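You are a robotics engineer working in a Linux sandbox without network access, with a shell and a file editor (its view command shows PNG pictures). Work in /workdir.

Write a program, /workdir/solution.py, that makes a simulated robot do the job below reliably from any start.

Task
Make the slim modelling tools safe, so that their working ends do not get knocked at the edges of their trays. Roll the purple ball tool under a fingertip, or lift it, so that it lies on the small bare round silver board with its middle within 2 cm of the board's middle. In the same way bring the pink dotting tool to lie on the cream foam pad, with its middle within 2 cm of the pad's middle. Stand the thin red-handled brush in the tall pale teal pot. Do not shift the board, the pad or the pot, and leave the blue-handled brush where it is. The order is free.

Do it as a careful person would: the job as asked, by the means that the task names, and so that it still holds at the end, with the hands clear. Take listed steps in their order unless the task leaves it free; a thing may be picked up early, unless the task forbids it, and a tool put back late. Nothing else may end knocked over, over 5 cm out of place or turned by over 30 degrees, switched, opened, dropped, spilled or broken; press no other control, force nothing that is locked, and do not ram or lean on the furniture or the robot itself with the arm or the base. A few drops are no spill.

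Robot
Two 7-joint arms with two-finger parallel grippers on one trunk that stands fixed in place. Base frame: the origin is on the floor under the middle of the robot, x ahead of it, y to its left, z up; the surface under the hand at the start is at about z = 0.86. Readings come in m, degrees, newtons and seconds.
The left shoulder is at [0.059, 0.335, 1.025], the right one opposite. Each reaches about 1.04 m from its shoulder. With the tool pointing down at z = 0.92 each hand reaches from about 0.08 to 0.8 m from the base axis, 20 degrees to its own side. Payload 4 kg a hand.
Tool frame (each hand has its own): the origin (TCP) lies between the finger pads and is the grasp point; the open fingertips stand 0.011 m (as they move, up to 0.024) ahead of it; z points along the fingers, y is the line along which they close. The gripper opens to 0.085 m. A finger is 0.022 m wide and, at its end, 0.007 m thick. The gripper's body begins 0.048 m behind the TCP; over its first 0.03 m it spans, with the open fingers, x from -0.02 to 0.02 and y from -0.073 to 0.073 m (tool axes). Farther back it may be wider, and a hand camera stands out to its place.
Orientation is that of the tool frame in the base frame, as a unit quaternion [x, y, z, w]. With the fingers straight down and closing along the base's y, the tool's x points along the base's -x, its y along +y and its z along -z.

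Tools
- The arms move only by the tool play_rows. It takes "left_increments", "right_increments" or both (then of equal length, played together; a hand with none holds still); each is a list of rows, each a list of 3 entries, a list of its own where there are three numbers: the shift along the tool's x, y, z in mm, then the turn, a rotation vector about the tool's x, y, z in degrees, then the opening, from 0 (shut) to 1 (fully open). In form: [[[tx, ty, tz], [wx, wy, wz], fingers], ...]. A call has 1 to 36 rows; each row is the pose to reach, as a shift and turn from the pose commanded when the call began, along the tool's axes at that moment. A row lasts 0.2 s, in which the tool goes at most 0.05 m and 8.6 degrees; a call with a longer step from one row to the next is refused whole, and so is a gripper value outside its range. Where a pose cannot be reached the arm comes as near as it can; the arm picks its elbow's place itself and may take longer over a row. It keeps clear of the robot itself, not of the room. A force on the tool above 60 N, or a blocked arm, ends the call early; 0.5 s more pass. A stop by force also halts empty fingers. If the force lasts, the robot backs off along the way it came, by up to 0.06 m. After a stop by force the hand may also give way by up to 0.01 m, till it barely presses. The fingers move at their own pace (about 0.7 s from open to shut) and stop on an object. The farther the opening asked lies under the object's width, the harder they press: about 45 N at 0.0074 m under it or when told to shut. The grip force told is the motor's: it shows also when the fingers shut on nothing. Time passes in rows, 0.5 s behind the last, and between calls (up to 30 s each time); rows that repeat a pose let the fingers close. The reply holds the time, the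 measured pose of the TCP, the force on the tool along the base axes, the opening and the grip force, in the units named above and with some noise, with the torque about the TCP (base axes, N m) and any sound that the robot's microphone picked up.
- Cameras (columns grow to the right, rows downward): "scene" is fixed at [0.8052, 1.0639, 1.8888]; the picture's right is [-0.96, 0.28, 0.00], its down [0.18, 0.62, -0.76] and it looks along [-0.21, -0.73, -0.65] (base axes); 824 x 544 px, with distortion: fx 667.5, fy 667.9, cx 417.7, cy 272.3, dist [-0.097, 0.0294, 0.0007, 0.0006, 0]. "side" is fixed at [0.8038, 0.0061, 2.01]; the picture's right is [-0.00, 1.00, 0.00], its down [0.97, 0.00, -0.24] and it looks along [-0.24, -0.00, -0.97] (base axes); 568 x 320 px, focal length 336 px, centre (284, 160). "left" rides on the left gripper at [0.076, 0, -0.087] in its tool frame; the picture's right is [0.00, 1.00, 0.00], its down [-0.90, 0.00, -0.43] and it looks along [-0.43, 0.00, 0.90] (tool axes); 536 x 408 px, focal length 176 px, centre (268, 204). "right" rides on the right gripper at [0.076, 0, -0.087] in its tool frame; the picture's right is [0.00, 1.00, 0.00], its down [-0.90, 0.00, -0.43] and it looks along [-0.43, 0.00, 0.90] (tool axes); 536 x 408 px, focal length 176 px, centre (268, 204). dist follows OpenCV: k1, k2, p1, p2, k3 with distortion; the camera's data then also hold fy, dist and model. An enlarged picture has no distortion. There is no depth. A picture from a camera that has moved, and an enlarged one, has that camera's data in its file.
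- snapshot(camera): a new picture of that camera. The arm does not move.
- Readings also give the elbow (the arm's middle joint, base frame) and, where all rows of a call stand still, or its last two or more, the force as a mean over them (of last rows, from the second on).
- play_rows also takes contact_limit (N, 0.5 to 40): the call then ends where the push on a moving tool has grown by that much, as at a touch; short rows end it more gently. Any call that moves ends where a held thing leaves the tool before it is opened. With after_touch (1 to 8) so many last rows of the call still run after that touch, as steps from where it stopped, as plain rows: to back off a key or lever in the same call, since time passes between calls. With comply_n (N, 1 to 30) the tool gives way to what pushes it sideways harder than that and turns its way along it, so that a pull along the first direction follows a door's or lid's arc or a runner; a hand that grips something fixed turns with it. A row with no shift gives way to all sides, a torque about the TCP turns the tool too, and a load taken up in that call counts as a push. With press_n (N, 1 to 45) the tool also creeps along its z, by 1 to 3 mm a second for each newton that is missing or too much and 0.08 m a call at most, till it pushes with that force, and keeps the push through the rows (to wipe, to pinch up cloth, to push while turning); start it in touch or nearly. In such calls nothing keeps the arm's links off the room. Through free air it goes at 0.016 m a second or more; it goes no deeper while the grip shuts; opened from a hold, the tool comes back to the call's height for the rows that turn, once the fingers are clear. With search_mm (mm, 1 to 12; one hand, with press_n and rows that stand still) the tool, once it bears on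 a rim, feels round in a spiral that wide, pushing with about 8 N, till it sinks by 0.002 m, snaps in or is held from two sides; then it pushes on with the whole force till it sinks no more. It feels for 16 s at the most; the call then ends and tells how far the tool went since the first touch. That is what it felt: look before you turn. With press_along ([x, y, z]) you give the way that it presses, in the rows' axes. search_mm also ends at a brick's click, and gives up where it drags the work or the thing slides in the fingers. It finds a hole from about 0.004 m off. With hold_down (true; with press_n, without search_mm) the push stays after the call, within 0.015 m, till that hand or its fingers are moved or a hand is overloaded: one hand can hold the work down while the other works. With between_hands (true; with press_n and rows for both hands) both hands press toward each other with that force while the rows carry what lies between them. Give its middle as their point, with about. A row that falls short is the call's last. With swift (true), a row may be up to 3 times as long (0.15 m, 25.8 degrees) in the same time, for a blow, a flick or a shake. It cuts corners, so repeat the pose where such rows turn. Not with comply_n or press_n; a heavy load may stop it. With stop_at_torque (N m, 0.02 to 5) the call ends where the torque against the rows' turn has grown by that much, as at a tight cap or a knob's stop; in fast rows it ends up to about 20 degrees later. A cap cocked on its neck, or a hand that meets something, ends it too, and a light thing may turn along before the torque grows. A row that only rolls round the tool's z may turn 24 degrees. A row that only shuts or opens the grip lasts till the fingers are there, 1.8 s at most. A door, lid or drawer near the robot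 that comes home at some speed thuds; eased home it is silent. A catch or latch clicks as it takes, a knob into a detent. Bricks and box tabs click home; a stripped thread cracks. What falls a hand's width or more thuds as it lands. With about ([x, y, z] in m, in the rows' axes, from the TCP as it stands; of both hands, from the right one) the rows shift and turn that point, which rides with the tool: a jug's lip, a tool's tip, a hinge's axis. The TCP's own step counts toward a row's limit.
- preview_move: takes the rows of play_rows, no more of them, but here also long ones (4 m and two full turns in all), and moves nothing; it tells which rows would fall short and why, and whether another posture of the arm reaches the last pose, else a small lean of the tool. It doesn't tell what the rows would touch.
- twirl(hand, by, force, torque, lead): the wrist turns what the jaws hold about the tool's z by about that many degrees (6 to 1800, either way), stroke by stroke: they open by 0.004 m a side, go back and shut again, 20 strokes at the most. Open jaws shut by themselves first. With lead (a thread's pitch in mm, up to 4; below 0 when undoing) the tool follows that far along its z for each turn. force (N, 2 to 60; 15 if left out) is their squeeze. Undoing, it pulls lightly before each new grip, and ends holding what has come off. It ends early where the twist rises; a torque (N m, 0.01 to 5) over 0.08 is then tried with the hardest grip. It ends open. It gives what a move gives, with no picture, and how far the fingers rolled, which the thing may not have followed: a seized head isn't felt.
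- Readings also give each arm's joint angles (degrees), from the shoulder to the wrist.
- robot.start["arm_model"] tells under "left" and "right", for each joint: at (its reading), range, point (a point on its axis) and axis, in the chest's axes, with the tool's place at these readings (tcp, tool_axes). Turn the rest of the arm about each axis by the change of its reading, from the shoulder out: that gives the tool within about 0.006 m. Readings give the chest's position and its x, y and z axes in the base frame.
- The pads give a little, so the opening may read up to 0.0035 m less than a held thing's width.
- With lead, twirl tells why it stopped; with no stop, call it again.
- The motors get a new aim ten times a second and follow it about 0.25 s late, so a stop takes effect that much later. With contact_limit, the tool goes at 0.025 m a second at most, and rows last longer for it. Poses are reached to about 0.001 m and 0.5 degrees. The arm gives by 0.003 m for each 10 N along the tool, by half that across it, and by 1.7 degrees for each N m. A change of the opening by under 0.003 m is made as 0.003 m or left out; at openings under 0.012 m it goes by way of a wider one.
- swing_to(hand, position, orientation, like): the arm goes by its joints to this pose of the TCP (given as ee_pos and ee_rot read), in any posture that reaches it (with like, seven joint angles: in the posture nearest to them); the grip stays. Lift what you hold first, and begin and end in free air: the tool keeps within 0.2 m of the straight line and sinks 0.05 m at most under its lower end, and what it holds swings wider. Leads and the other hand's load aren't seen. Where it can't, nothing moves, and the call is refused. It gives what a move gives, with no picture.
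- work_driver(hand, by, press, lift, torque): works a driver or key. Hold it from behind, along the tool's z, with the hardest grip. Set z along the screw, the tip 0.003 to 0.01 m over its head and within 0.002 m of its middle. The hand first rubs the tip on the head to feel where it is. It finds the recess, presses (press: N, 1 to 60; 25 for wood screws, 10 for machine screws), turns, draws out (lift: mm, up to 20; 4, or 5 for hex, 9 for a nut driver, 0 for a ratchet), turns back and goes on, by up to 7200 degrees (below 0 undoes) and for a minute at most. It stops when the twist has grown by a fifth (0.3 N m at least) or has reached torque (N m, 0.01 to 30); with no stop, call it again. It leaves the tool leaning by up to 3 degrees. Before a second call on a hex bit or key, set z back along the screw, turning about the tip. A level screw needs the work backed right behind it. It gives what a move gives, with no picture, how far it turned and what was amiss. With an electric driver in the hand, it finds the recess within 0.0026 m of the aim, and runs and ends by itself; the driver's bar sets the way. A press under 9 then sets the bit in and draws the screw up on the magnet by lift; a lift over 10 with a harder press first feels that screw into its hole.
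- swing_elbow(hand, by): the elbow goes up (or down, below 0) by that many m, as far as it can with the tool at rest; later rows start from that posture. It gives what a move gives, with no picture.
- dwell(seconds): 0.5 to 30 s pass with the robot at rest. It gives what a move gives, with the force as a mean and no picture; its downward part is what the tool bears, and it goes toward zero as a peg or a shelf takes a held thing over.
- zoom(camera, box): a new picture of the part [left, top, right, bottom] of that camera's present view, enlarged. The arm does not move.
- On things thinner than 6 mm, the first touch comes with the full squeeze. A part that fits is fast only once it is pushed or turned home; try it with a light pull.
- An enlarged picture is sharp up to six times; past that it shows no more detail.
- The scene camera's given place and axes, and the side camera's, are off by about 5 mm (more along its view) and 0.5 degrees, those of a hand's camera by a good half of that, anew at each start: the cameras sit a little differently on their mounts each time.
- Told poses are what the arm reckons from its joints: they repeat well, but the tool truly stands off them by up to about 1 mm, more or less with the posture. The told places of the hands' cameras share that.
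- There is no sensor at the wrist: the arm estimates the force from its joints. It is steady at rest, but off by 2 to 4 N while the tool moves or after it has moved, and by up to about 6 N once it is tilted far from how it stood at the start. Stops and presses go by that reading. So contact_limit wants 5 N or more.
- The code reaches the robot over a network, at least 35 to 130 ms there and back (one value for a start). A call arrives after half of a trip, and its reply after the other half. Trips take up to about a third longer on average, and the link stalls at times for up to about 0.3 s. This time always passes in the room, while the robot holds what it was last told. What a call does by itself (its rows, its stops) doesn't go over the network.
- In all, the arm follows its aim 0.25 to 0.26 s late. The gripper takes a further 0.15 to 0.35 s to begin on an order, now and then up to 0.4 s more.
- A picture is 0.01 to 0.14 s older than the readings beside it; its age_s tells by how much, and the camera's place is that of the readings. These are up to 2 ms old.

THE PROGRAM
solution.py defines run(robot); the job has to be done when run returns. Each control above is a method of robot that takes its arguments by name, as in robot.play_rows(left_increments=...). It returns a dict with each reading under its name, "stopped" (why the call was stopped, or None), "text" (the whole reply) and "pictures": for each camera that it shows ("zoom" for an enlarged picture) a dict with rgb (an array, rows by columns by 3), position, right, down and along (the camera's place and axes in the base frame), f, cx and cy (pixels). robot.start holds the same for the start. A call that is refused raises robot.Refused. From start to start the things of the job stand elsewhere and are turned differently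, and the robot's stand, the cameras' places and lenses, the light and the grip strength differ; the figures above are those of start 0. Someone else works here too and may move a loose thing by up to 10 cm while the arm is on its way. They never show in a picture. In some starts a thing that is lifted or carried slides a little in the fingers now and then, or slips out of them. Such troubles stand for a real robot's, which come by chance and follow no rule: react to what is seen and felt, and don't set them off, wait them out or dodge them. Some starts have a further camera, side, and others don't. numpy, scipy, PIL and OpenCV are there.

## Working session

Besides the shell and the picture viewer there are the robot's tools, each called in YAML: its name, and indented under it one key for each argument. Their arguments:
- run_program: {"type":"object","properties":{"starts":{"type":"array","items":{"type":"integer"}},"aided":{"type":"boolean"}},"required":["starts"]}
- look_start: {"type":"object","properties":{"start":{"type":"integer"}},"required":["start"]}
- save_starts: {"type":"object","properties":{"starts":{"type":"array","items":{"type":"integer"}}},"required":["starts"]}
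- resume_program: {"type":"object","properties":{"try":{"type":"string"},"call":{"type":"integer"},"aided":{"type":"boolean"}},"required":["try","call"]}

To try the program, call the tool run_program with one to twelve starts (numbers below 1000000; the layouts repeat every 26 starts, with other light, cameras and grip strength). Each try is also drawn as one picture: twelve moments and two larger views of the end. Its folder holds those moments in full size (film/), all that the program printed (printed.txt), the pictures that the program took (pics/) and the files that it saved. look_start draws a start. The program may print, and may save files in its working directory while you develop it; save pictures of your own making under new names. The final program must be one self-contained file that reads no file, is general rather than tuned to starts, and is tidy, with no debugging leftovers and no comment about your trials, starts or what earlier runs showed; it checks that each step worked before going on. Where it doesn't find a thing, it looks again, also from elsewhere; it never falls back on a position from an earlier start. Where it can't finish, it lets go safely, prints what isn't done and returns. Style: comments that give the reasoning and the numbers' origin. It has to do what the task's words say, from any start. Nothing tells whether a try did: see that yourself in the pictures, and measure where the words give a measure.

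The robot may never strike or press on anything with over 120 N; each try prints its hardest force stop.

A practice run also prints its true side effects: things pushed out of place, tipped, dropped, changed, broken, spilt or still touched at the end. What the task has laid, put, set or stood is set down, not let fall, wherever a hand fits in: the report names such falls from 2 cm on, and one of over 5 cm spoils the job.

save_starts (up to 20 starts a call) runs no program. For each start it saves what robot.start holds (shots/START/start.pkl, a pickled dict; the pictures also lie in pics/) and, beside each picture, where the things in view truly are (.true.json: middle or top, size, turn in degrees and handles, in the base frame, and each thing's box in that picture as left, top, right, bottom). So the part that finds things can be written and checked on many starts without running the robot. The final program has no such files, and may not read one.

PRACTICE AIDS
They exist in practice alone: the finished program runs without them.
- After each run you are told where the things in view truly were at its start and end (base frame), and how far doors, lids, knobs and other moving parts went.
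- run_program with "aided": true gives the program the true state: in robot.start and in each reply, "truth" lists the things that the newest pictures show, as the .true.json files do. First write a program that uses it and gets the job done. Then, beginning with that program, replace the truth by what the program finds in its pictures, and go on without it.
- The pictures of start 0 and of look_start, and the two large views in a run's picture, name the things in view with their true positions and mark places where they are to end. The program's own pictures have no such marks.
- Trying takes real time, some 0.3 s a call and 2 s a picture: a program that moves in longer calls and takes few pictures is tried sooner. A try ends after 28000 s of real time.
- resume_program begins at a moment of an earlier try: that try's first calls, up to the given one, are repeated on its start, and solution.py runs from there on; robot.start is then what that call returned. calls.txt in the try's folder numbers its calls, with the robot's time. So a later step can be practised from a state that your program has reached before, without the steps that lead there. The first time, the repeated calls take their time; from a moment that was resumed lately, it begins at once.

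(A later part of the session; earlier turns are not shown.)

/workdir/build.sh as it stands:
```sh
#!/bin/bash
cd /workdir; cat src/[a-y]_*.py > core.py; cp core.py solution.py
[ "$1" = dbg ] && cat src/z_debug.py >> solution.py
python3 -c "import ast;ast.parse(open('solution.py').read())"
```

run_program:
  starts: [2,5,28]
  aided: true

```text
start 2: the program ran to its end; ended at 112 s after 40 calls; force stops 0; side effects: none; picture: runs/019_start2/film.png
truly, at the start (base frame, m): ball tool middle [0.6, 0.297, 0.877], turned -27.0 degrees; small cake board middle [0.582, 0.261, 0.866], turned -27.0 degrees; dotting tool middle [0.571, -0.049, 0.877], turned -90.0 degrees; cream drying pad top [0.6, -0.02, 0.872], turned -90.0 degrees; dusting brush middle [0.625, -0.349, 0.865], turned -95.0 degrees; brush pot middle [0.527, -0.309, 0.908], turned -27.0 degrees; drying pad middle [0.6, -0.02, 0.866], turned -90.0 degrees
truly, at the end (base frame, m): ball tool middle [0.6, 0.297, 0.877], turned -27.0 degrees; small cake board middle [0.582, 0.261, 0.866], turned -27.0 degrees; dotting tool middle [0.571, -0.049, 0.877], turned -90.0 degrees; cream drying pad top [0.6, -0.02, 0.872], turned -90.0 degrees; dusting brush middle [0.537, -0.339, 0.963], turned -66.0 degrees; brush pot top [0.527, -0.309, 0.868], turned -27.0 degrees; brush pot middle [0.527, -0.309, 0.908], turned -27.0 degrees; drying pad middle [0.6, -0.02, 0.866], turned -90.0 degrees; display cake middle [0.855, -0.485, 0.992], turned -90.0 degrees
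truly, parts that move: turntable plate turns from 0 (shut) to 360 (open) degrees: -0 at the start, -0 to -0 on the way, -0 at the end

start 5: the program ran to its end; ended at 113 s after 42 calls; force stops 0; side effects: none; picture: runs/019_start5/film.png
truly, at the start (base frame, m): ball tool middle [0.555, 0.235, 0.877], turned 10.0 degrees; small cake board middle [0.563, 0.196, 0.866], turned 10.0 degrees; dotting tool middle [0.506, -0.045, 0.877], turned -90.0 degrees; cream drying pad top [0.55, -0.02, 0.872], turned -90.0 degrees; dusting brush middle [0.763, -0.243, 0.865], turned -177.0 degrees; brush pot top [0.406, -0.282, 0.868], turned 23.0 degrees; brush pot middle [0.406, -0.282, 0.908], turned 23.0 degrees; drying pad middle [0.55, -0.02, 0.866], turned -90.0 degrees
truly, at the end (base frame, m): ball tool middle [0.555, 0.235, 0.877], turned 10.0 degrees; small cake board middle [0.563, 0.196, 0.866], turned 10.0 degrees; dotting tool middle [0.506, -0.045, 0.877], turned -90.0 degrees; cream drying pad top [0.55, -0.02, 0.872], turned -90.0 degrees; dusting brush middle [0.4, -0.251, 0.962], turned 100.0 degrees; brush pot top [0.406, -0.282, 0.868], turned 23.0 degrees; brush pot middle [0.406, -0.282, 0.908], turned 23.0 degrees; gum paste sheet middle [0.74, 0.51, 0.872]; drying pad middle [0.55, -0.02, 0.866], turned -90.0 degrees; rolling board middle [0.745, 0.565, 0.865], turned -88.0 degrees
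truly, parts that move: turntable plate turns from 0 (shut) to 360 (open) degrees: -0 at the start, -0 to -0 on the way, -0 at the end

start 28: the program ran to its end; ended at 111 s after 42 calls; force stops 0; side effects: none; picture: runs/019_start28/film.png
truly, at the start (base frame, m): ball tool middle [0.6, 0.297, 0.877], turned -27.0 degrees; small cake board middle [0.582, 0.261, 0.866], turned -27.0 degrees; dotting tool middle [0.571, -0.049, 0.877], turned -90.0 degrees; cream drying pad top [0.6, -0.02, 0.872], turned -90.0 degrees; dusting brush middle [0.625, -0.349, 0.865], turned -95.0 degrees; brush pot top [0.527, -0.309, 0.868], turned -27.0 degrees; brush pot middle [0.527, -0.309, 0.908], turned -27.0 degrees; drying pad middle [0.6, -0.02, 0.866], turned -90.0 degrees
truly, at the end (base frame, m): ball tool middle [0.6, 0.297, 0.877], turned -27.0 degrees; small cake board middle [0.582, 0.261, 0.866], turned -27.0 degrees; dotting tool middle [0.571, -0.049, 0.877], turned -90.0 degrees; cream drying pad top [0.6, -0.02, 0.872], turned -90.0 degrees; dusting brush middle [0.536, -0.34, 0.963], turned -69.0 degrees; brush pot top [0.527, -0.309, 0.868], turned -27.0 degrees; brush pot middle [0.527, -0.309, 0.908], turned -27.0 degrees; drying pad middle [0.6, -0.02, 0.866], turned -90.0 degrees; display cake middle [0.855, -0.485, 0.992], turned -90.0 degrees
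truly, parts that move: turntable plate turns from 0 (shut) to 360 (open) degrees: -0 at the start, -0 to -0 on the way, -0 at the end
  [28] STOP stopped in row 23 (right hand): the force on the tool changed by as much as was asked; the
```

```bash
cd /workdir && for s in 2 5 28; do python3 lg.py 019_start$s 24 99 | grep -o "^ *[0-9]* .\{0,14\}\|brush (([^|]*" | paste -sd' ' | cut -c1-900; done
```

```text
 25 play_ r t56.2  brush ((0.54, -0.345, 1.084), -66.0, 73)  26 play_ r t59.4  brush ((0.54, -0.344, 1.052), -66.0, 73)  27 play_ r t65.5  brush ((0.536, -0.335, 0.979), -66.0, 73)  29 play_ r t67.5  brush ((0.537, -0.339, 0.963), -66.0, 55)
 24 play_ r t56.1  brush ((0.405, -0.29, 1.116), 99.0, 73)  26 zoom r | brush  27 play_ r t58.5  brush ((0.399, -0.244, 1.084), 99.0, 73)  28 play_ r t61.6  brush ((0.399, -0.245, 1.053), 99.0, 73)  29 play_ r t67.6  brush ((0.401, -0.255, 0.979), 99.0, 73)  31 play_ r t69.6  brush ((0.4, -0.251, 0.962), 100.0, 55)
 25 zoom r | brush  26 play_ r t56.0  brush ((0.541, -0.344, 1.075), -69.0, 77)  27 play_ r t59.2  brush ((0.54, -0.344, 1.043), -69.0, 77)  28 play_ r t64.3  brush ((0.537, -0.335, 0.978), -68.0, 76)  29 play_ r t65.5  brush ((0.537, -0.335, 0.98), -68.0, 76)  31 play_ r t67.2  brush ((0.536, -0.34, 0.963), -69.0, 55)
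```

```bash
cd /workdir && ./build.sh && cmp solution.py /tmp/sol_v1.py && echo SAME && wc -l solution.py && grep -n "^LEAN" solution.py
```

```text
SAME
1226 solution.py
622:LEAN = 26               # of the brush as it is stood in the pot; left alone there it leans by 36
```

run_program:
  starts: [116,117,118,119,120,121,122]

```text
start 116: the program ran to its end; ended at 229 s after 119 calls; force stops 0; side effects: none; picture: runs/020_start116/film.png
truly, at the start (base frame, m): ball tool middle [0.443, 0.344, 0.877], turned -78.0 degrees; small cake board middle [0.404, 0.334, 0.866], turned -78.0 degrees; dotting tool middle [0.405, -0.02, 0.877], turned -90.0 degrees; cream drying pad top [0.45, -0.02, 0.872], turned -90.0 degrees; dusting brush middle [0.69, -0.245, 0.865], turned 1.0 degrees; drying pad middle [0.45, -0.02, 0.866], turned -90.0 degrees; brush pot middle [0.409, -0.37, 0.908], turned 161.0 degrees; drying pad middle [0.685, 0.295, 0.869], turned -94.0 degrees; sugar bird middle [0.707, 0.243, 0.877], turned -82.0 degrees; sugar disc middle [0.71, 0.297, 0.876], turned -90.0 degrees; gum paste sheet middle [0.64, 0.51, 0.872]; sugar roof panel middle [0.72, -0.02, 0.865], turned -90.0 degrees
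truly, at the end (base frame, m): ball tool middle [0.403, 0.335, 0.877], turned -78.0 degrees; small cake board middle [0.404, 0.334, 0.866], turned -78.0 degrees; dotting tool middle [0.451, -0.021, 0.877], turned -90.0 degrees; cream drying pad top [0.45, -0.02, 0.872], turned -90.0 degrees; dusting brush middle [0.426, -0.343, 0.962], turned 60.0 degrees; brush pot top [0.409, -0.37, 0.868], turned 161.0 degrees; brush pot middle [0.409, -0.37, 0.908], turned 161.0 degrees; display cake middle [0.705, -0.485, 0.992], turned -90.0 degrees; display board middle [0.705, -0.485, 0.937], turned -90.0 degrees; turntable plate middle [0.705, -0.485, 0.925], turned to -0.0 degrees (shut 0.0, open 360.0); gum paste sheet middle [0.64, 0.51, 0.872]; rolling board middle [0.645, 0.565, 0.865], turned -89.0 degrees; cake turntable middle [0.705, -0.485, 0.888], turned -90.0 degrees; gum paste ball middle [0.65, 0.63, 0.884]; sponge middle [0.61, -0.69, 0.876]; drying pad middle [0.685, 0.295, 0.869], turned -94.0 degrees
truly, parts that move: turntable plate turns from 0 (shut) to 360 (open) degrees: -0 at the start, -0 to -0 on the way, -0 at the end

start 117: the program ran to its end; ended at 219 s after 119 calls; force stops 0; side effects: none; picture: runs/020_start117/film.png
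truly, at the start (base frame, m): ball tool middle [0.426, 0.34, 0.877], turned 37.0 degrees; small cake board middle [0.451, 0.309, 0.866], turned 37.0 degrees; dotting tool middle [0.394, 0.007, 0.877], turned -90.0 degrees; cream drying pad top [0.45, 0.03, 0.872], turned -90.0 degrees; dusting brush middle [0.69, -0.195, 0.865], turned 1.0 degrees; brush pot top [0.396, -0.271, 0.868], turned 65.0 degrees; brush pot middle [0.396, -0.271, 0.908], turned 65.0 degrees; drying pad middle [0.685, 0.345, 0.869], turned -94.0 degrees; sugar bird middle [0.707, 0.293, 0.877], turned -82.0 degrees; sugar disc middle [0.71, 0.347, 0.876], turned -90.0 degrees; drying pad middle [0.45, 0.03, 0.866], turned -90.0 degrees; sugar heart middle [0.712, 0.4, 0.876], turned -102.0 degrees; gum paste sheet middle [0.64, 0.56, 0.872]; rolling board middle [0.645, 0.615, 0.865], turned -89.0 degrees; sugar roof panel middle [0.72, 0.03, 0.865], turned -90.0 degrees
truly, at the end (base frame, m): ball tool middle [0.45, 0.308, 0.877], turned 37.0 degrees; small cake board middle [0.451, 0.309, 0.866], turned 37.0 degrees; dotting tool middle [0.45, 0.028, 0.877], turned -90.0 degrees; cream drying pad top [0.45, 0.03, 0.872], turned -90.0 degrees; dusting brush middle [0.399, -0.239, 0.963], turned 83.0 degrees; brush pot top [0.396, -0.271, 0.868], turned 65.0 degrees; display cake middle [0.705, -0.435, 0.992], turned -90.0 degrees; brush pot middle [0.396, -0.271, 0.908], turned 65.0 degrees; display board middle [0.705, -0.435, 0.937], turned -90.0 degrees; turntable plate middle [0.705, -0.435, 0.925], turned to -0.0 degrees (shut 0.0, open 360.0); gum paste sheet middle [0.64, 0.56, 0.872]; sponge middle [0.61, -0.64, 0.876]; cake turntable middle [0.705, -0.435, 0.888], turned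 -90.0 degrees; drying pad middle [0.685, 0.345, 0.869], turned -94.0 degrees; rolling board middle [0.645, 0.615, 0.865], turned -89.0 degrees; sugar heart middle [0.712, 0.4, 0.876], turned -102.0 degrees
truly, parts that move: turntable plate turns from 0 (shut) to 360 (open) degrees: -0 at the start, -0 to -0 on the way, -0 at the end

start 118: the program ran to its end; ended at 222 s after 119 calls; force stops 0; side effects: none; picture: runs/020_start118/film.png
truly, at the start (base frame, m): ball tool middle [0.586, 0.32, 0.877], turned -52.0 degrees; small cake board middle [0.555, 0.295, 0.866], turned -52.0 degrees; dotting tool middle [0.565, 0.0, 0.877], turned -90.0 degrees; cream drying pad top [0.55, -0.02, 0.872], turned -90.0 degrees; dusting brush middle [0.756, -0.224, 0.865], turned -1.0 degrees; brush pot top [0.513, -0.295, 0.868], turned -12.0 degrees; brush pot middle [0.513, -0.295, 0.908], turned -12.0 degrees; drying pad middle [0.55, -0.02, 0.866], turned -90.0 degrees
truly, at the end (base frame, m): ball tool middle [0.552, 0.298, 0.877], turned -52.0 degrees; small cake board middle [0.555, 0.295, 0.866], turned -52.0 degrees; dotting tool middle [0.552, -0.018, 0.877], turned -90.0 degrees; cream drying pad top [0.55, -0.02, 0.872], turned -90.0 degrees; dusting brush middle [0.526, -0.324, 0.962], turned -65.0 degrees; brush pot top [0.513, -0.295, 0.868], turned -12.0 degrees; brush pot middle [0.513, -0.295, 0.908], turned -12.0 degrees; display cake middle [0.805, -0.485, 0.992], turned -90.0 degrees; gum paste sheet middle [0.74, 0.51, 0.872]; display board middle [0.805, -0.485, 0.937], turned -90.0 degrees; turntable plate middle [0.805, -0.485, 0.925], turned to -0.0 degrees (shut 0.0, open 360.0); rolling board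 middle [0.745, 0.565, 0.865], turned -89.0 degrees
truly, parts that move: turntable plate turns from 0 (shut) to 360 (open) degrees: -0 at the start, -0 to -0 on the way, -0 at the end; plunger button slides from 0 (shut) to 5 (open) mm: -0 at the start, -0 to -0 on the way, -0 at the end

start 119: the program ran to its end; ended at 225 s after 120 calls; force stops 0; side effects: none; picture: runs/020_start119/film.png
truly, at the start (base frame, m): ball tool middle [0.472, 0.332, 0.877], turned -145.0 degrees; small cake board middle [0.448, 0.364, 0.866], turned -145.0 degrees; dotting tool middle [0.455, 0.08, 0.877], turned -90.0 degrees; cream drying pad top [0.5, 0.08, 0.872], turned -90.0 degrees; dusting brush middle [0.673, -0.253, 0.865], turned 5.0 degrees; drying pad middle [0.5, 0.08, 0.866], turned -90.0 degrees; brush pot middle [0.449, -0.34, 0.908], turned 169.0 degrees; display cake middle [0.755, -0.385, 0.992], turned -90.0 degrees; glue brush middle [0.735, -0.185, 0.865], turned -2.0 degrees; sugar bird middle [0.757, 0.343, 0.877], turned -82.0 degrees; sugar roof panel middle [0.77, 0.08, 0.865], turned -90.0 degrees; display board middle [0.755, -0.385, 0.937], turned -90.0 degrees; drying pad middle [0.735, 0.395, 0.869], turned -94.0 degrees; turntable plate middle [0.755, -0.385, 0.925], turned to -0.0 degrees (shut 0.0, open 360.0)
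truly, at the end (base frame, m): ball tool middle [0.45, 0.366, 0.877], turned -146.0 degrees; small cake board middle [0.448, 0.364, 0.866], turned -145.0 degrees; dotting tool middle [0.5, 0.078, 0.877], turned -91.0 degrees; cream drying pad top [0.5, 0.08, 0.872], turned -90.0 degrees; dusting brush middle [0.462, -0.311, 0.962], turned 68.0 degrees; brush pot top [0.449, -0.34, 0.868], turned 169.0 degrees; brush pot middle [0.449, -0.34, 0.908], turned 169.0 degrees; display cake middle [0.755, -0.385, 0.992], turned -90.0 degrees; sponge middle [0.66, -0.59, 0.876]; display board middle [0.755, -0.385, 0.937], turned -90.0 degrees; turntable plate middle [0.755, -0.385, 0.925], turned to -0.0 degrees (shut 0.0, open 360.0); gum paste sheet middle [0.69, 0.61, 0.872]; drying pad middle [0.735, 0.395, 0.869], turned -94.0 degrees; cake turntable middle [0.755, -0.385, 0.888], turned -90.0 degrees; sugar heart middle [0.762, 0.45, 0.876], turned -102.0 degrees; sugar disc middle [0.76, 0.397, 0.876], turned -90.0 degrees
truly, parts that move: turntable plate turns from 0 (shut) to 360 (open) degrees: -0 at the start, -0 to -0 on the way, -0 at the end

start 120: the program ran to its end; ended at 245 s after 129 calls; force stops 0; side effects: none; picture: runs/020_start120/film.png
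truly, at the start (base frame, m): ball tool middle [0.466, 0.287, 0.877], turned 168.0 degrees; small cake board middle [0.473, 0.326, 0.866], turned 168.0 degrees; dotting tool middle [0.449, -0.077, 0.877], turned -90.0 degrees; cream drying pad top [0.5, -0.07, 0.872], turned -90.0 degrees; dusting brush middle [0.74, -0.295, 0.865], turned 1.0 degrees; brush pot top [0.371, -0.265, 0.868], turned -2.0 degrees; brush pot middle [0.371, -0.265, 0.908], turned -2.0 degrees; drying pad middle [0.5, -0.07, 0.866], turned -90.0 degrees; drying pad middle [0.735, 0.245, 0.869], turned -94.0 degrees; sugar bird middle [0.757, 0.193, 0.877], turned -82.0 degrees; sugar disc middle [0.76, 0.247, 0.876], turned -90.0 degrees; sugar roof panel middle [0.76, -0.16, 0.865], turned -90.0 degrees; sugar roof panel middle [0.77, -0.07, 0.865], turned -90.0 degrees; glue brush middle [0.735, -0.335, 0.865], turned -2.0 degrees; gum paste sheet middle [0.69, 0.46, 0.872]
truly, at the end (base frame, m): ball tool middle [0.473, 0.324, 0.877], turned 169.0 degrees; small cake board middle [0.473, 0.326, 0.866], turned 168.0 degrees; dotting tool middle [0.499, -0.073, 0.877], turned -90.0 degrees; cream drying pad top [0.5, -0.07, 0.872], turned -90.0 degrees; dusting brush middle [0.39, -0.291, 0.962], turned -54.0 degrees; brush pot top [0.371, -0.265, 0.868], turned -2.0 degrees; brush pot middle [0.371, -0.265, 0.908], turned -2.0 degrees; display cake middle [0.755, -0.535, 0.992], turned -90.0 degrees; gum paste sheet middle [0.69, 0.46, 0.872]; display board middle [0.755, -0.535, 0.937], turned -90.0 degrees; rolling board middle [0.695, 0.515, 0.865], turned -89.0 degrees; turntable plate middle [0.755, -0.535, 0.925], turned to -0.0 degrees (shut 0.0, open 360.0); gum paste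 ball middle [0.7, 0.58, 0.884]; dried paste offcut middle [0.641, 0.674, 0.862], turned -55.0 degrees; cake turntable middle [0.755, -0.535, 0.888], turned -90.0 degrees; kitchen scale tare button middle [0.624, 0.73, 0.879], slid to -0.0 (shut 0.0, open 0.002)
truly, parts that move: kitchen scale tare button slides from 0 (shut) to 2 (open) mm: -0 at the start, -0 to -0 on the way, -0 at the end; turntable plate turns from 0 (shut) to 360 (open) degrees: -0 at the start, -0 to -0 on the way, -0 at the end

start 121: the program ran to its end; ended at 255 s after 138 calls; force stops 0; side effects: none; picture: runs/020_start121/film.png
truly, at the start (base frame, m): ball tool middle [0.559, 0.119, 0.877], turned -97.0 degrees; small cake board middle [0.519, 0.123, 0.866], turned -97.0 degrees; dotting tool middle [0.478, -0.07, 0.877], turned -90.0 degrees; cream drying pad top [0.5, -0.07, 0.872], turned -90.0 degrees; dusting brush middle [0.74, -0.295, 0.865], turned 1.0 degrees; brush pot top [0.416, -0.446, 0.868], turned 42.0 degrees; brush pot middle [0.416, -0.446, 0.908], turned 42.0 degrees; drying pad middle [0.5, -0.07, 0.866], turned -90.0 degrees; sugar blossom middle [0.695, 0.185, 0.877], turned -90.0 degrees; sugar blossom middle [0.698, 0.218, 0.877], turned -67.0 degrees; sugar blossom middle [0.696, 0.251, 0.877], turned -44.0 degrees; sugar bird middle [0.757, 0.193, 0.877], turned -82.0 degrees; drying pad middle [0.735, 0.245, 0.869], turned -94.0 degrees; display cake middle [0.755, -0.535, 0.992], turned -90.0 degrees; sugar disc middle [0.76, 0.247, 0.876], turned -90.0 degrees; sugar roof panel middle [0.77, -0.07, 0.865], turned -90.0 degrees
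truly, at the end (base frame, m): ball tool middle [0.518, 0.124, 0.877], turned -98.0 degrees; small cake board middle [0.519, 0.123, 0.866], turned -97.0 degrees; dotting tool middle [0.5, -0.069, 0.877], turned -91.0 degrees; cream drying pad top [0.5, -0.07, 0.872], turned -90.0 degrees; dusting brush middle [0.44, -0.424, 0.963], turned 46.0 degrees; brush pot top [0.416, -0.446, 0.868], turned 42.0 degrees; brush pot middle [0.416, -0.446, 0.908], turned 42.0 degrees; display cake middle [0.755, -0.535, 0.992], turned -90.0 degrees; gum paste sheet middle [0.69, 0.46, 0.872]; display board middle [0.755, -0.535, 0.937], turned -90.0 degrees; rolling board middle [0.695, 0.515, 0.865], turned -89.0 degrees; gum paste ball middle [0.7, 0.58, 0.884]; turntable plate middle [0.755, -0.535, 0.925], turned to -0.0 degrees (shut 0.0, open 360.0); dried paste offcut middle [0.641, 0.674, 0.862], turned -55.0 degrees; sugar blossom middle [0.696, 0.251, 0.877], turned -44.0 degrees; cake turntable middle [0.755, -0.535, 0.888], turned -90.0 degrees
truly, parts that move: turntable plate turns from 0 (shut) to 360 (open) degrees: -0 at the start, -0 to -0 on the way, -0 at the end
trying again, as it slipped out of the fingers

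start 122: the program ran to its end; ended at 311 s after 177 calls; force stops 0; side effects: none; picture: runs/020_start122/film.png
truly, at the start (base frame, m): ball tool middle [0.554, 0.22, 0.877], turned 105.0 degrees; small cake board middle [0.592, 0.231, 0.866], turned 105.0 degrees; dotting tool middle [0.514, -0.143, 0.877], turned -90.0 degrees; cream drying pad top [0.55, -0.12, 0.872], turned -90.0 degrees; dusting brush middle [0.786, -0.337, 0.865], turned 178.0 degrees; brush pot top [0.613, -0.394, 0.868], turned 1.0 degrees; drying pad middle [0.55, -0.12, 0.866], turned -90.0 degrees; brush pot middle [0.613, -0.394, 0.908], turned 1.0 degrees; sugar blossom middle [0.745, 0.135, 0.877], turned -90.0 degrees; sugar blossom middle [0.748, 0.168, 0.877], turned -67.0 degrees; sugar blossom middle [0.746, 0.201, 0.877], turned -44.0 degrees; sugar perch middle [0.752, 0.245, 0.88], turned -90.0 degrees; drying pad middle [0.785, 0.195, 0.869], turned -94.0 degrees; sugar bird middle [0.807, 0.143, 0.877], turned -82.0 degrees; sugar disc middle [0.81, 0.197, 0.876], turned -90.0 degrees
truly, at the end (base frame, m): ball tool middle [0.592, 0.23, 0.877], turned 105.0 degrees; small cake board middle [0.592, 0.231, 0.866], turned 105.0 degrees; dotting tool middle [0.552, -0.117, 0.877], turned -89.0 degrees; cream drying pad top [0.55, -0.12, 0.872], turned -90.0 degrees; dusting brush middle [0.627, -0.365, 0.963], turned 65.0 degrees; brush pot top [0.613, -0.394, 0.868], turned 1.0 degrees; brush pot middle [0.613, -0.394, 0.908], turned 1.0 degrees; gum paste sheet middle [0.74, 0.41, 0.872]; gum paste ball middle [0.75, 0.53, 0.884]; display cake middle [0.805, -0.585, 0.992], turned -90.0 degrees; rolling board middle [0.745, 0.465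, 0.865], turned -89.0 degrees; dried paste offcut middle [0.691, 0.624, 0.862], turned -55.0 degrees; kitchen scale tare button middle [0.674, 0.68, 0.879], slid to -0.0 (shut 0.0, open 0.002); display board middle [0.805, -0.585, 0.937], turned -90.0 degrees
truly, parts that move: kitchen scale tare button slides from 0 (shut) to 2 (open) mm: -0 at the start, -0 to -0 on the way, -0 at the end; turntable plate turns from 0 (shut) to 360 (open) degrees: -0 at the start, -0 to -0 on the way, -0 at the end
```

run_program:
  starts: [123,124,125,126,127,128,129]

```text
start 123: the program ran to its end; ended at 216 s after 118 calls; force stops 0; side effects: none; picture: runs/021_start123/film.png
truly, at the start (base frame, m): ball tool middle [0.375, 0.262, 0.877], turned -164.0 degrees; small cake board middle [0.363, 0.3, 0.866], turned -164.0 degrees; dotting tool middle [0.346, 0.054, 0.877], turned -90.0 degrees; cream drying pad top [0.4, 0.03, 0.872], turned -90.0 degrees; dusting brush middle [0.64, -0.195, 0.865], turned 1.0 degrees; brush pot top [0.346, -0.215, 0.868], turned -42.0 degrees; brush pot middle [0.346, -0.215, 0.908], turned -42.0 degrees; drying pad middle [0.4, 0.03, 0.866], turned -90.0 degrees; sugar roof panel middle [0.66, -0.06, 0.865], turned -90.0 degrees; glue brush middle [0.635, -0.235, 0.865], turned -2.0 degrees; sugar blossom middle [0.595, 0.285, 0.877], turned -90.0 degrees; sugar roof panel middle [0.67, 0.03, 0.865], turned -90.0 degrees; sugar blossom middle [0.598, 0.318, 0.877], turned -67.0 degrees; sugar blossom middle [0.596, 0.351, 0.877], turned -44.0 degrees; sugar bird middle [0.657, 0.293, 0.877], turned -82.0 degrees; drying pad middle [0.635, 0.345, 0.869], turned -94.0 degrees
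truly, at the end (base frame, m): ball tool middle [0.364, 0.301, 0.877], turned -164.0 degrees; small cake board middle [0.363, 0.3, 0.866], turned -164.0 degrees; dotting tool middle [0.4, 0.029, 0.877], turned -91.0 degrees; cream drying pad top [0.4, 0.03, 0.872], turned -90.0 degrees; dusting brush middle [0.349, -0.183, 0.962], turned 88.0 degrees; brush pot top [0.346, -0.215, 0.868], turned -42.0 degrees; display cake middle [0.655, -0.435, 0.992], turned -90.0 degrees; display board middle [0.655, -0.435, 0.937], turned -90.0 degrees; turntable plate middle [0.655, -0.435, 0.925], turned to -0.0 degrees (shut 0.0, open 360.0); sugar blossom middle [0.596, 0.351, 0.877], turned -44.0 degrees; gum paste sheet middle [0.59, 0.56, 0.872]; sugar blossom middle [0.598, 0.318, 0.877], turned -67.0 degrees; cake turntable middle [0.655, -0.435, 0.888], turned -90.0 degrees; sponge middle [0.56, -0.64, 0.876]; sugar blossom middle [0.595, 0.285, 0.877], turned -90.0 degrees; brush pot middle [0.346, -0.215, 0.908], turned -42.0 degrees
truly, parts that move: turntable plate turns from 0 (shut) to 360 (open) degrees: -0 at the start, -0 to -0 on the way, -0 at the end

start 124: the program ran to its end; ended at 210 s after 120 calls; force stops 0; side effects: none; picture: runs/021_start124/film.png
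truly, at the start (base frame, m): ball tool middle [0.424, 0.238, 0.877], turned 164.0 degrees; small cake board middle [0.434, 0.277, 0.866], turned 164.0 degrees; dotting tool middle [0.365, -0.104, 0.877], turned -90.0 degrees; cream drying pad top [0.4, -0.07, 0.872], turned -90.0 degrees; dusting brush middle [0.64, -0.295, 0.865], turned 1.0 degrees; brush pot top [0.444, -0.401, 0.868], turned 43.0 degrees; drying pad middle [0.4, -0.07, 0.866], turned -90.0 degrees; brush pot middle [0.444, -0.401, 0.908], turned 43.0 degrees; sugar bird middle [0.657, 0.193, 0.877], turned -82.0 degrees; drying pad middle [0.635, 0.245, 0.869], turned -94.0 degrees; sugar disc middle [0.66, 0.247, 0.876], turned -90.0 degrees; sugar roof panel middle [0.67, -0.07, 0.865], turned -90.0 degrees; sugar roof panel middle [0.66, -0.16, 0.865], turned -90.0 degrees; glue brush middle [0.635, -0.335, 0.865], turned -2.0 degrees; sugar birdhouse middle [0.78, 0.05, 0.908], turned -88.0 degrees; cutting mat middle [0.768, 0.05, 0.861], turned -90.0 degrees
truly, at the end (base frame, m): ball tool middle [0.434, 0.275, 0.877], turned 164.0 degrees; small cake board middle [0.434, 0.277, 0.866], turned 164.0 degrees; dotting tool middle [0.397, -0.07, 0.877], turned -90.0 degrees; cream drying pad top [0.4, -0.07, 0.872], turned -90.0 degrees; dusting brush middle [0.447, -0.433, 0.963], turned -81.0 degrees; brush pot top [0.444, -0.401, 0.868], turned 43.0 degrees; brush pot middle [0.444, -0.401, 0.908], turned 43.0 degrees; display cake middle [0.655, -0.535, 0.992], turned -90.0 degrees; display board middle [0.655, -0.535, 0.937], turned -90.0 degrees; gum paste sheet middle [0.59, 0.46, 0.872]; turntable plate middle [0.655, -0.535, 0.925], turned to -0.0 degrees (shut 0.0, open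 360.0); rolling board middle [0.595, 0.515, 0.865], turned -89.0 degrees; gum paste ball middle [0.6, 0.58, 0.884]; cake turntable middle [0.655, -0.535, 0.888], turned -90.0 degrees; glue brush middle [0.635, -0.335, 0.865], turned -2.0 degrees; dried paste offcut middle [0.541, 0.674, 0.862], turned -55.0 degrees
truly, parts that move: turntable plate turns from 0 (shut) to 360 (open) degrees: -0 at the start, -0 to -0 on the way, -0 at the end

start 125: the program ran to its end; ended at 214 s after 119 calls; force stops 0; side effects: none; picture: runs/021_start125/film.png
truly, at the start (base frame, m): ball tool middle [0.515, 0.203, 0.877], turned -54.0 degrees; small cake board middle [0.483, 0.179, 0.866], turned -54.0 degrees; dotting tool middle [0.493, -0.148, 0.877], turned -90.0 degrees; cream drying pad top [0.5, -0.12, 0.872], turned -90.0 degrees; dusting brush middle [0.74, -0.345, 0.865], turned 1.0 degrees; brush pot top [0.544, -0.341, 0.868], turned -125.0 degrees; brush pot middle [0.544, -0.341, 0.908], turned -125.0 degrees; drying pad middle [0.5, -0.12, 0.866], turned -90.0 degrees; glue brush middle [0.735, -0.385, 0.865], turned -2.0 degrees; sugar roof panel middle [0.76, -0.21, 0.865], turned -90.0 degrees; display cake middle [0.755, -0.585, 0.992], turned -90.0 degrees; display board middle [0.755, -0.585, 0.937], turned -90.0 degrees; turntable plate middle [0.755, -0.585, 0.925], turned to -0.0 degrees (shut 0.0, open 360.0); sugar blossom middle [0.695, 0.135, 0.877], turned -90.0 degrees
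truly, at the end (base frame, m): ball tool middle [0.484, 0.177, 0.877], turned -54.0 degrees; small cake board middle [0.483, 0.179, 0.866], turned -54.0 degrees; dotting tool middle [0.501, -0.119, 0.877], turned -91.0 degrees; cream drying pad top [0.5, -0.12, 0.872], turned -90.0 degrees; dusting brush middle [0.555, -0.311, 0.963], turned 69.0 degrees; brush pot top [0.544, -0.341, 0.868], turned -125.0 degrees; brush pot middle [0.544, -0.341, 0.908], turned -125.0 degrees; display cake middle [0.755, -0.585, 0.992], turned -90.0 degrees; gum paste sheet middle [0.69, 0.41, 0.872]; gum paste ball middle [0.7, 0.53, 0.884]; rolling board middle [0.695, 0.465, 0.865], turned -89.0 degrees; dried paste offcut middle [0.641, 0.624, 0.862], turned -55.0 degrees; kitchen scale tare button middle [0.624, 0.68, 0.879], slid to -0.0 (shut 0.0, open 0.002); display board middle [0.755, -0.585, 0.937], turned -90.0 degrees; turntable plate middle [0.755, -0.585, 0.925], turned to -0.0 degrees (shut 0.0, open 360.0); glue brush middle [0.735, -0.385, 0.865], turned -2.0 degrees
truly, parts that move: turntable plate turns from 0 (shut) to 360 (open) degrees: -0 at the start, -0 to -0 on the way, -0 at the end; kitchen scale tare button slides from 0 (shut) to 2 (open) mm: -0 at the start, -0 to -0 on the way, -0 at the end

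start 126: the program ran to its end; ended at 221 s after 121 calls; force stops 0; side effects: none; picture: runs/021_start126/film.png
truly, at the start (base frame, m): ball tool middle [0.415, 0.319, 0.877], turned 175.0 degrees; small cake board middle [0.417, 0.359, 0.866], turned 175.0 degrees; dotting tool middle [0.347, 0.052, 0.877], turned -90.0 degrees; cream drying pad top [0.4, 0.08, 0.872], turned -90.0 degrees; dusting brush middle [0.621, -0.243, 0.865], turned 176.0 degrees; brush pot top [0.368, -0.152, 0.868], turned -85.0 degrees; brush pot middle [0.368, -0.152, 0.908], turned -85.0 degrees; drying pad middle [0.4, 0.08, 0.866], turned -90.0 degrees; sugar bird middle [0.657, 0.343, 0.877], turned -82.0 degrees; drying pad middle [0.635, 0.395, 0.869], turned -94.0 degrees; glue brush middle [0.635, -0.185, 0.865], turned -2.0 degrees; sugar disc middle [0.66, 0.397, 0.876], turned -90.0 degrees; sugar roof panel middle [0.66, -0.01, 0.865], turned -90.0 degrees; sugar roof panel middle [0.67, 0.08, 0.865], turned -90.0 degrees; display cake middle [0.655, -0.385, 0.992], turned -90.0 degrees; sugar heart middle [0.662, 0.45, 0.876], turned -102.0 degrees
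truly, at the end (base frame, m): ball tool middle [0.418, 0.357, 0.877], turned 175.0 degrees; small cake board middle [0.417, 0.359, 0.866], turned 175.0 degrees; dotting tool middle [0.399, 0.078, 0.877], turned -90.0 degrees; cream drying pad top [0.4, 0.08, 0.872], turned -90.0 degrees; dusting brush middle [0.395, -0.17, 0.962], turned -34.0 degrees; brush pot top [0.368, -0.152, 0.868], turned -85.0 degrees; display cake middle [0.655, -0.385, 0.992], turned -90.0 degrees; display board middle [0.655, -0.385, 0.937], turned -90.0 degrees; turntable plate middle [0.655, -0.385, 0.925], turned to -0.0 degrees (shut 0.0, open 360.0); sponge middle [0.56, -0.59, 0.876]; drying pad middle [0.635, 0.395, 0.869], turned -94.0 degrees; sugar heart middle [0.662, 0.45, 0.876], turned -102.0 degrees; gum paste sheet middle [0.59, 0.61, 0.872]; cake turntable middle [0.655, -0.385, 0.888], turned -90.0 degrees; sugar disc middle [0.66, 0.397, 0.876], turned -90.0 degrees; sugar bird middle [0.657, 0.343, 0.877], turned -82.0 degrees
truly, parts that move: turntable plate turns from 0 (shut) to 360 (open) degrees: -0 at the start, -0 to -0 on the way, -0 at the end

start 127: the program ran to its end; ended at 232 s after 120 calls; force stops 0; side effects: none; picture: runs/021_start127/film.png
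truly, at the start (base frame, m): ball tool middle [0.58, 0.166, 0.877], turned -88.0 degrees; small cake board middle [0.54, 0.164, 0.866], turned -88.0 degrees; dotting tool middle [0.562, -0.143, 0.877], turned -90.0 degrees; cream drying pad top [0.55, -0.12, 0.872], turned -90.0 degrees; dusting brush middle [0.79, -0.345, 0.865], turned 1.0 degrees; brush pot top [0.608, -0.467, 0.868], turned -36.0 degrees; brush pot middle [0.608, -0.467, 0.908], turned -36.0 degrees; drying pad middle [0.55, -0.12, 0.866], turned -90.0 degrees; drying pad middle [0.785, 0.195, 0.869], turned -94.0 degrees; sugar bird middle [0.807, 0.143, 0.877], turned -82.0 degrees; sugar disc middle [0.81, 0.197, 0.876], turned -90.0 degrees; glue brush middle [0.785, -0.385, 0.865], turned -2.0 degrees
truly, at the end (base frame, m): ball tool middle [0.539, 0.167, 0.877], turned -89.0 degrees; small cake board middle [0.54, 0.164, 0.866], turned -88.0 degrees; dotting tool middle [0.553, -0.121, 0.877], turned -90.0 degrees; cream drying pad top [0.55, -0.12, 0.872], turned -90.0 degrees; dusting brush middle [0.625, -0.441, 0.963], turned 54.0 degrees; brush pot top [0.608, -0.467, 0.868], turned -36.0 degrees; brush pot middle [0.608, -0.467, 0.908], turned -36.0 degrees; gum paste sheet middle [0.74, 0.41, 0.872]; gum paste ball middle [0.75, 0.53, 0.884]; display cake middle [0.805, -0.585, 0.992], turned -90.0 degrees; rolling board middle [0.745, 0.465, 0.865], turned -89.0 degrees; dried paste offcut middle [0.691, 0.624, 0.862], turned -55.0 degrees; display board middle [0.805, -0.585, 0.937], turned -90.0 degrees
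truly, parts that move: turntable plate turns from 0 (shut) to 360 (open) degrees: -0 at the start, -0 to -0 on the way, -0 at the end

start 128: the program ran to its end; ended at 220 s after 119 calls; force stops 0; side effects: none; picture: runs/021_start128/film.png
truly, at the start (base frame, m): ball tool middle [0.525, 0.015, 0.877], turned -179.0 degrees; small cake board middle [0.523, 0.055, 0.866], turned -179.0 degrees; dotting tool middle [0.505, -0.12, 0.877], turned -90.0 degrees; cream drying pad top [0.55, -0.12, 0.872], turned -90.0 degrees; dusting brush middle [0.79, -0.345, 0.865], turned 1.0 degrees; brush pot top [0.58, -0.574, 0.868], turned -7.0 degrees; drying pad middle [0.55, -0.12, 0.866], turned -90.0 degrees; drying pad middle [0.785, 0.195, 0.869], turned -94.0 degrees; sugar bird middle [0.807, 0.143, 0.877], turned -82.0 degrees; sugar disc middle [0.81, 0.197, 0.876], turned -90.0 degrees
truly, at the end (base frame, m): ball tool middle [0.524, 0.053, 0.877], turned -179.0 degrees; small cake board middle [0.523, 0.055, 0.866], turned -179.0 degrees; dotting tool middle [0.552, -0.122, 0.877], turned -90.0 degrees; cream drying pad top [0.55, -0.12, 0.872], turned -90.0 degrees; dusting brush middle [0.576, -0.606, 0.963], turned -94.0 degrees; brush pot top [0.58, -0.574, 0.868], turned -7.0 degrees; brush pot middle [0.58, -0.574, 0.908], turned -7.0 degrees; gum paste sheet middle [0.74, 0.41, 0.872]; gum paste ball middle [0.75, 0.53, 0.884]; display cake middle [0.805, -0.585, 0.992], turned -90.0 degrees; rolling board middle [0.745, 0.465, 0.865], turned -89.0 degrees; dried paste offcut middle [0.691, 0.624, 0.862], turned -55.0 degrees; display board middle [0.805, -0.585, 0.937], turned -90.0 degrees
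truly, parts that move: turntable plate turns from 0 (shut) to 360 (open) degrees: -0 at the start, -0 to -0 on the way, -0 at the end

start 129: the program ran to its end; ended at 201 s after 105 calls; force stops 0; side effects: none; picture: runs/021_start129/film.png
truly, at the start (base frame, m): ball tool middle [0.391, 0.084, 0.877], turned -131.0 degrees; small cake board middle [0.36, 0.109, 0.866], turned -131.0 degrees; dotting tool middle [0.368, -0.133, 0.877], turned -90.0 degrees; cream drying pad top [0.4, -0.12, 0.872], turned -90.0 degrees; dusting brush middle [0.683, -0.347, 0.865], turned 179.0 degrees; brush pot top [0.471, -0.564, 0.868], turned -97.0 degrees; brush pot middle [0.471, -0.564, 0.908], turned -97.0 degrees; drying pad middle [0.4, -0.12, 0.866], turned -90.0 degrees; sugar bird middle [0.657, 0.143, 0.877], turned -82.0 degrees; drying pad middle [0.635, 0.195, 0.869], turned -94.0 degrees; sugar disc middle [0.66, 0.197, 0.876], turned -90.0 degrees; glue brush middle [0.635, -0.385, 0.865], turned -2.0 degrees; display cake middle [0.655, -0.585, 0.992], turned -90.0 degrees; sugar roof panel middle [0.67, -0.12, 0.865], turned -90.0 degrees; display board middle [0.655, -0.585, 0.937], turned -90.0 degrees; turntable plate middle [0.655, -0.585, 0.925], turned to -0.0 degrees (shut 0.0, open 360.0)
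truly, at the end (base frame, m): ball tool middle [0.361, 0.111, 0.877], turned -131.0 degrees; small cake board middle [0.36, 0.109, 0.866], turned -131.0 degrees; dotting tool middle [0.398, -0.123, 0.877], turned -90.0 degrees; cream drying pad top [0.4, -0.12, 0.872], turned -90.0 degrees; dusting brush middle [0.467, -0.596, 0.962], turned -98.0 degrees; brush pot top [0.471, -0.564, 0.868], turned -97.0 degrees; brush pot middle [0.471, -0.564, 0.908], turned -97.0 degrees; display cake middle [0.655, -0.585, 0.992], turned -90.0 degrees; gum paste sheet middle [0.59, 0.41, 0.872]; gum paste ball middle [0.6, 0.53, 0.884]; rolling board middle [0.595, 0.465, 0.865], turned -89.0 degrees; display board middle [0.655, -0.585, 0.937], turned -90.0 degrees; turntable plate middle [0.655, -0.585, 0.925], turned to -0.0 degrees (shut 0.0, open 360.0); dried paste offcut middle [0.541, 0.624, 0.862], turned -55.0 degrees; glue brush middle [0.635, -0.385, 0.865], turned -2.0 degrees; cake turntable middle [0.655, -0.585, 0.888], turned -90.0 degrees
truly, parts that move: turntable plate turns from 0 (shut) to 360 (open) degrees: -0 at the start, -0 to -0 on the way, -0 at the end
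```

```bash
cd /workdir && for d in runs/020_*; do echo "== $d"; cat $d/printed.txt; done
```

```text
== runs/020_start116
== runs/020_start117
== runs/020_start118
== runs/020_start119
== runs/020_start120
== runs/020_start121
trying again, as it slipped out of the fingers
== runs/020_start122
```

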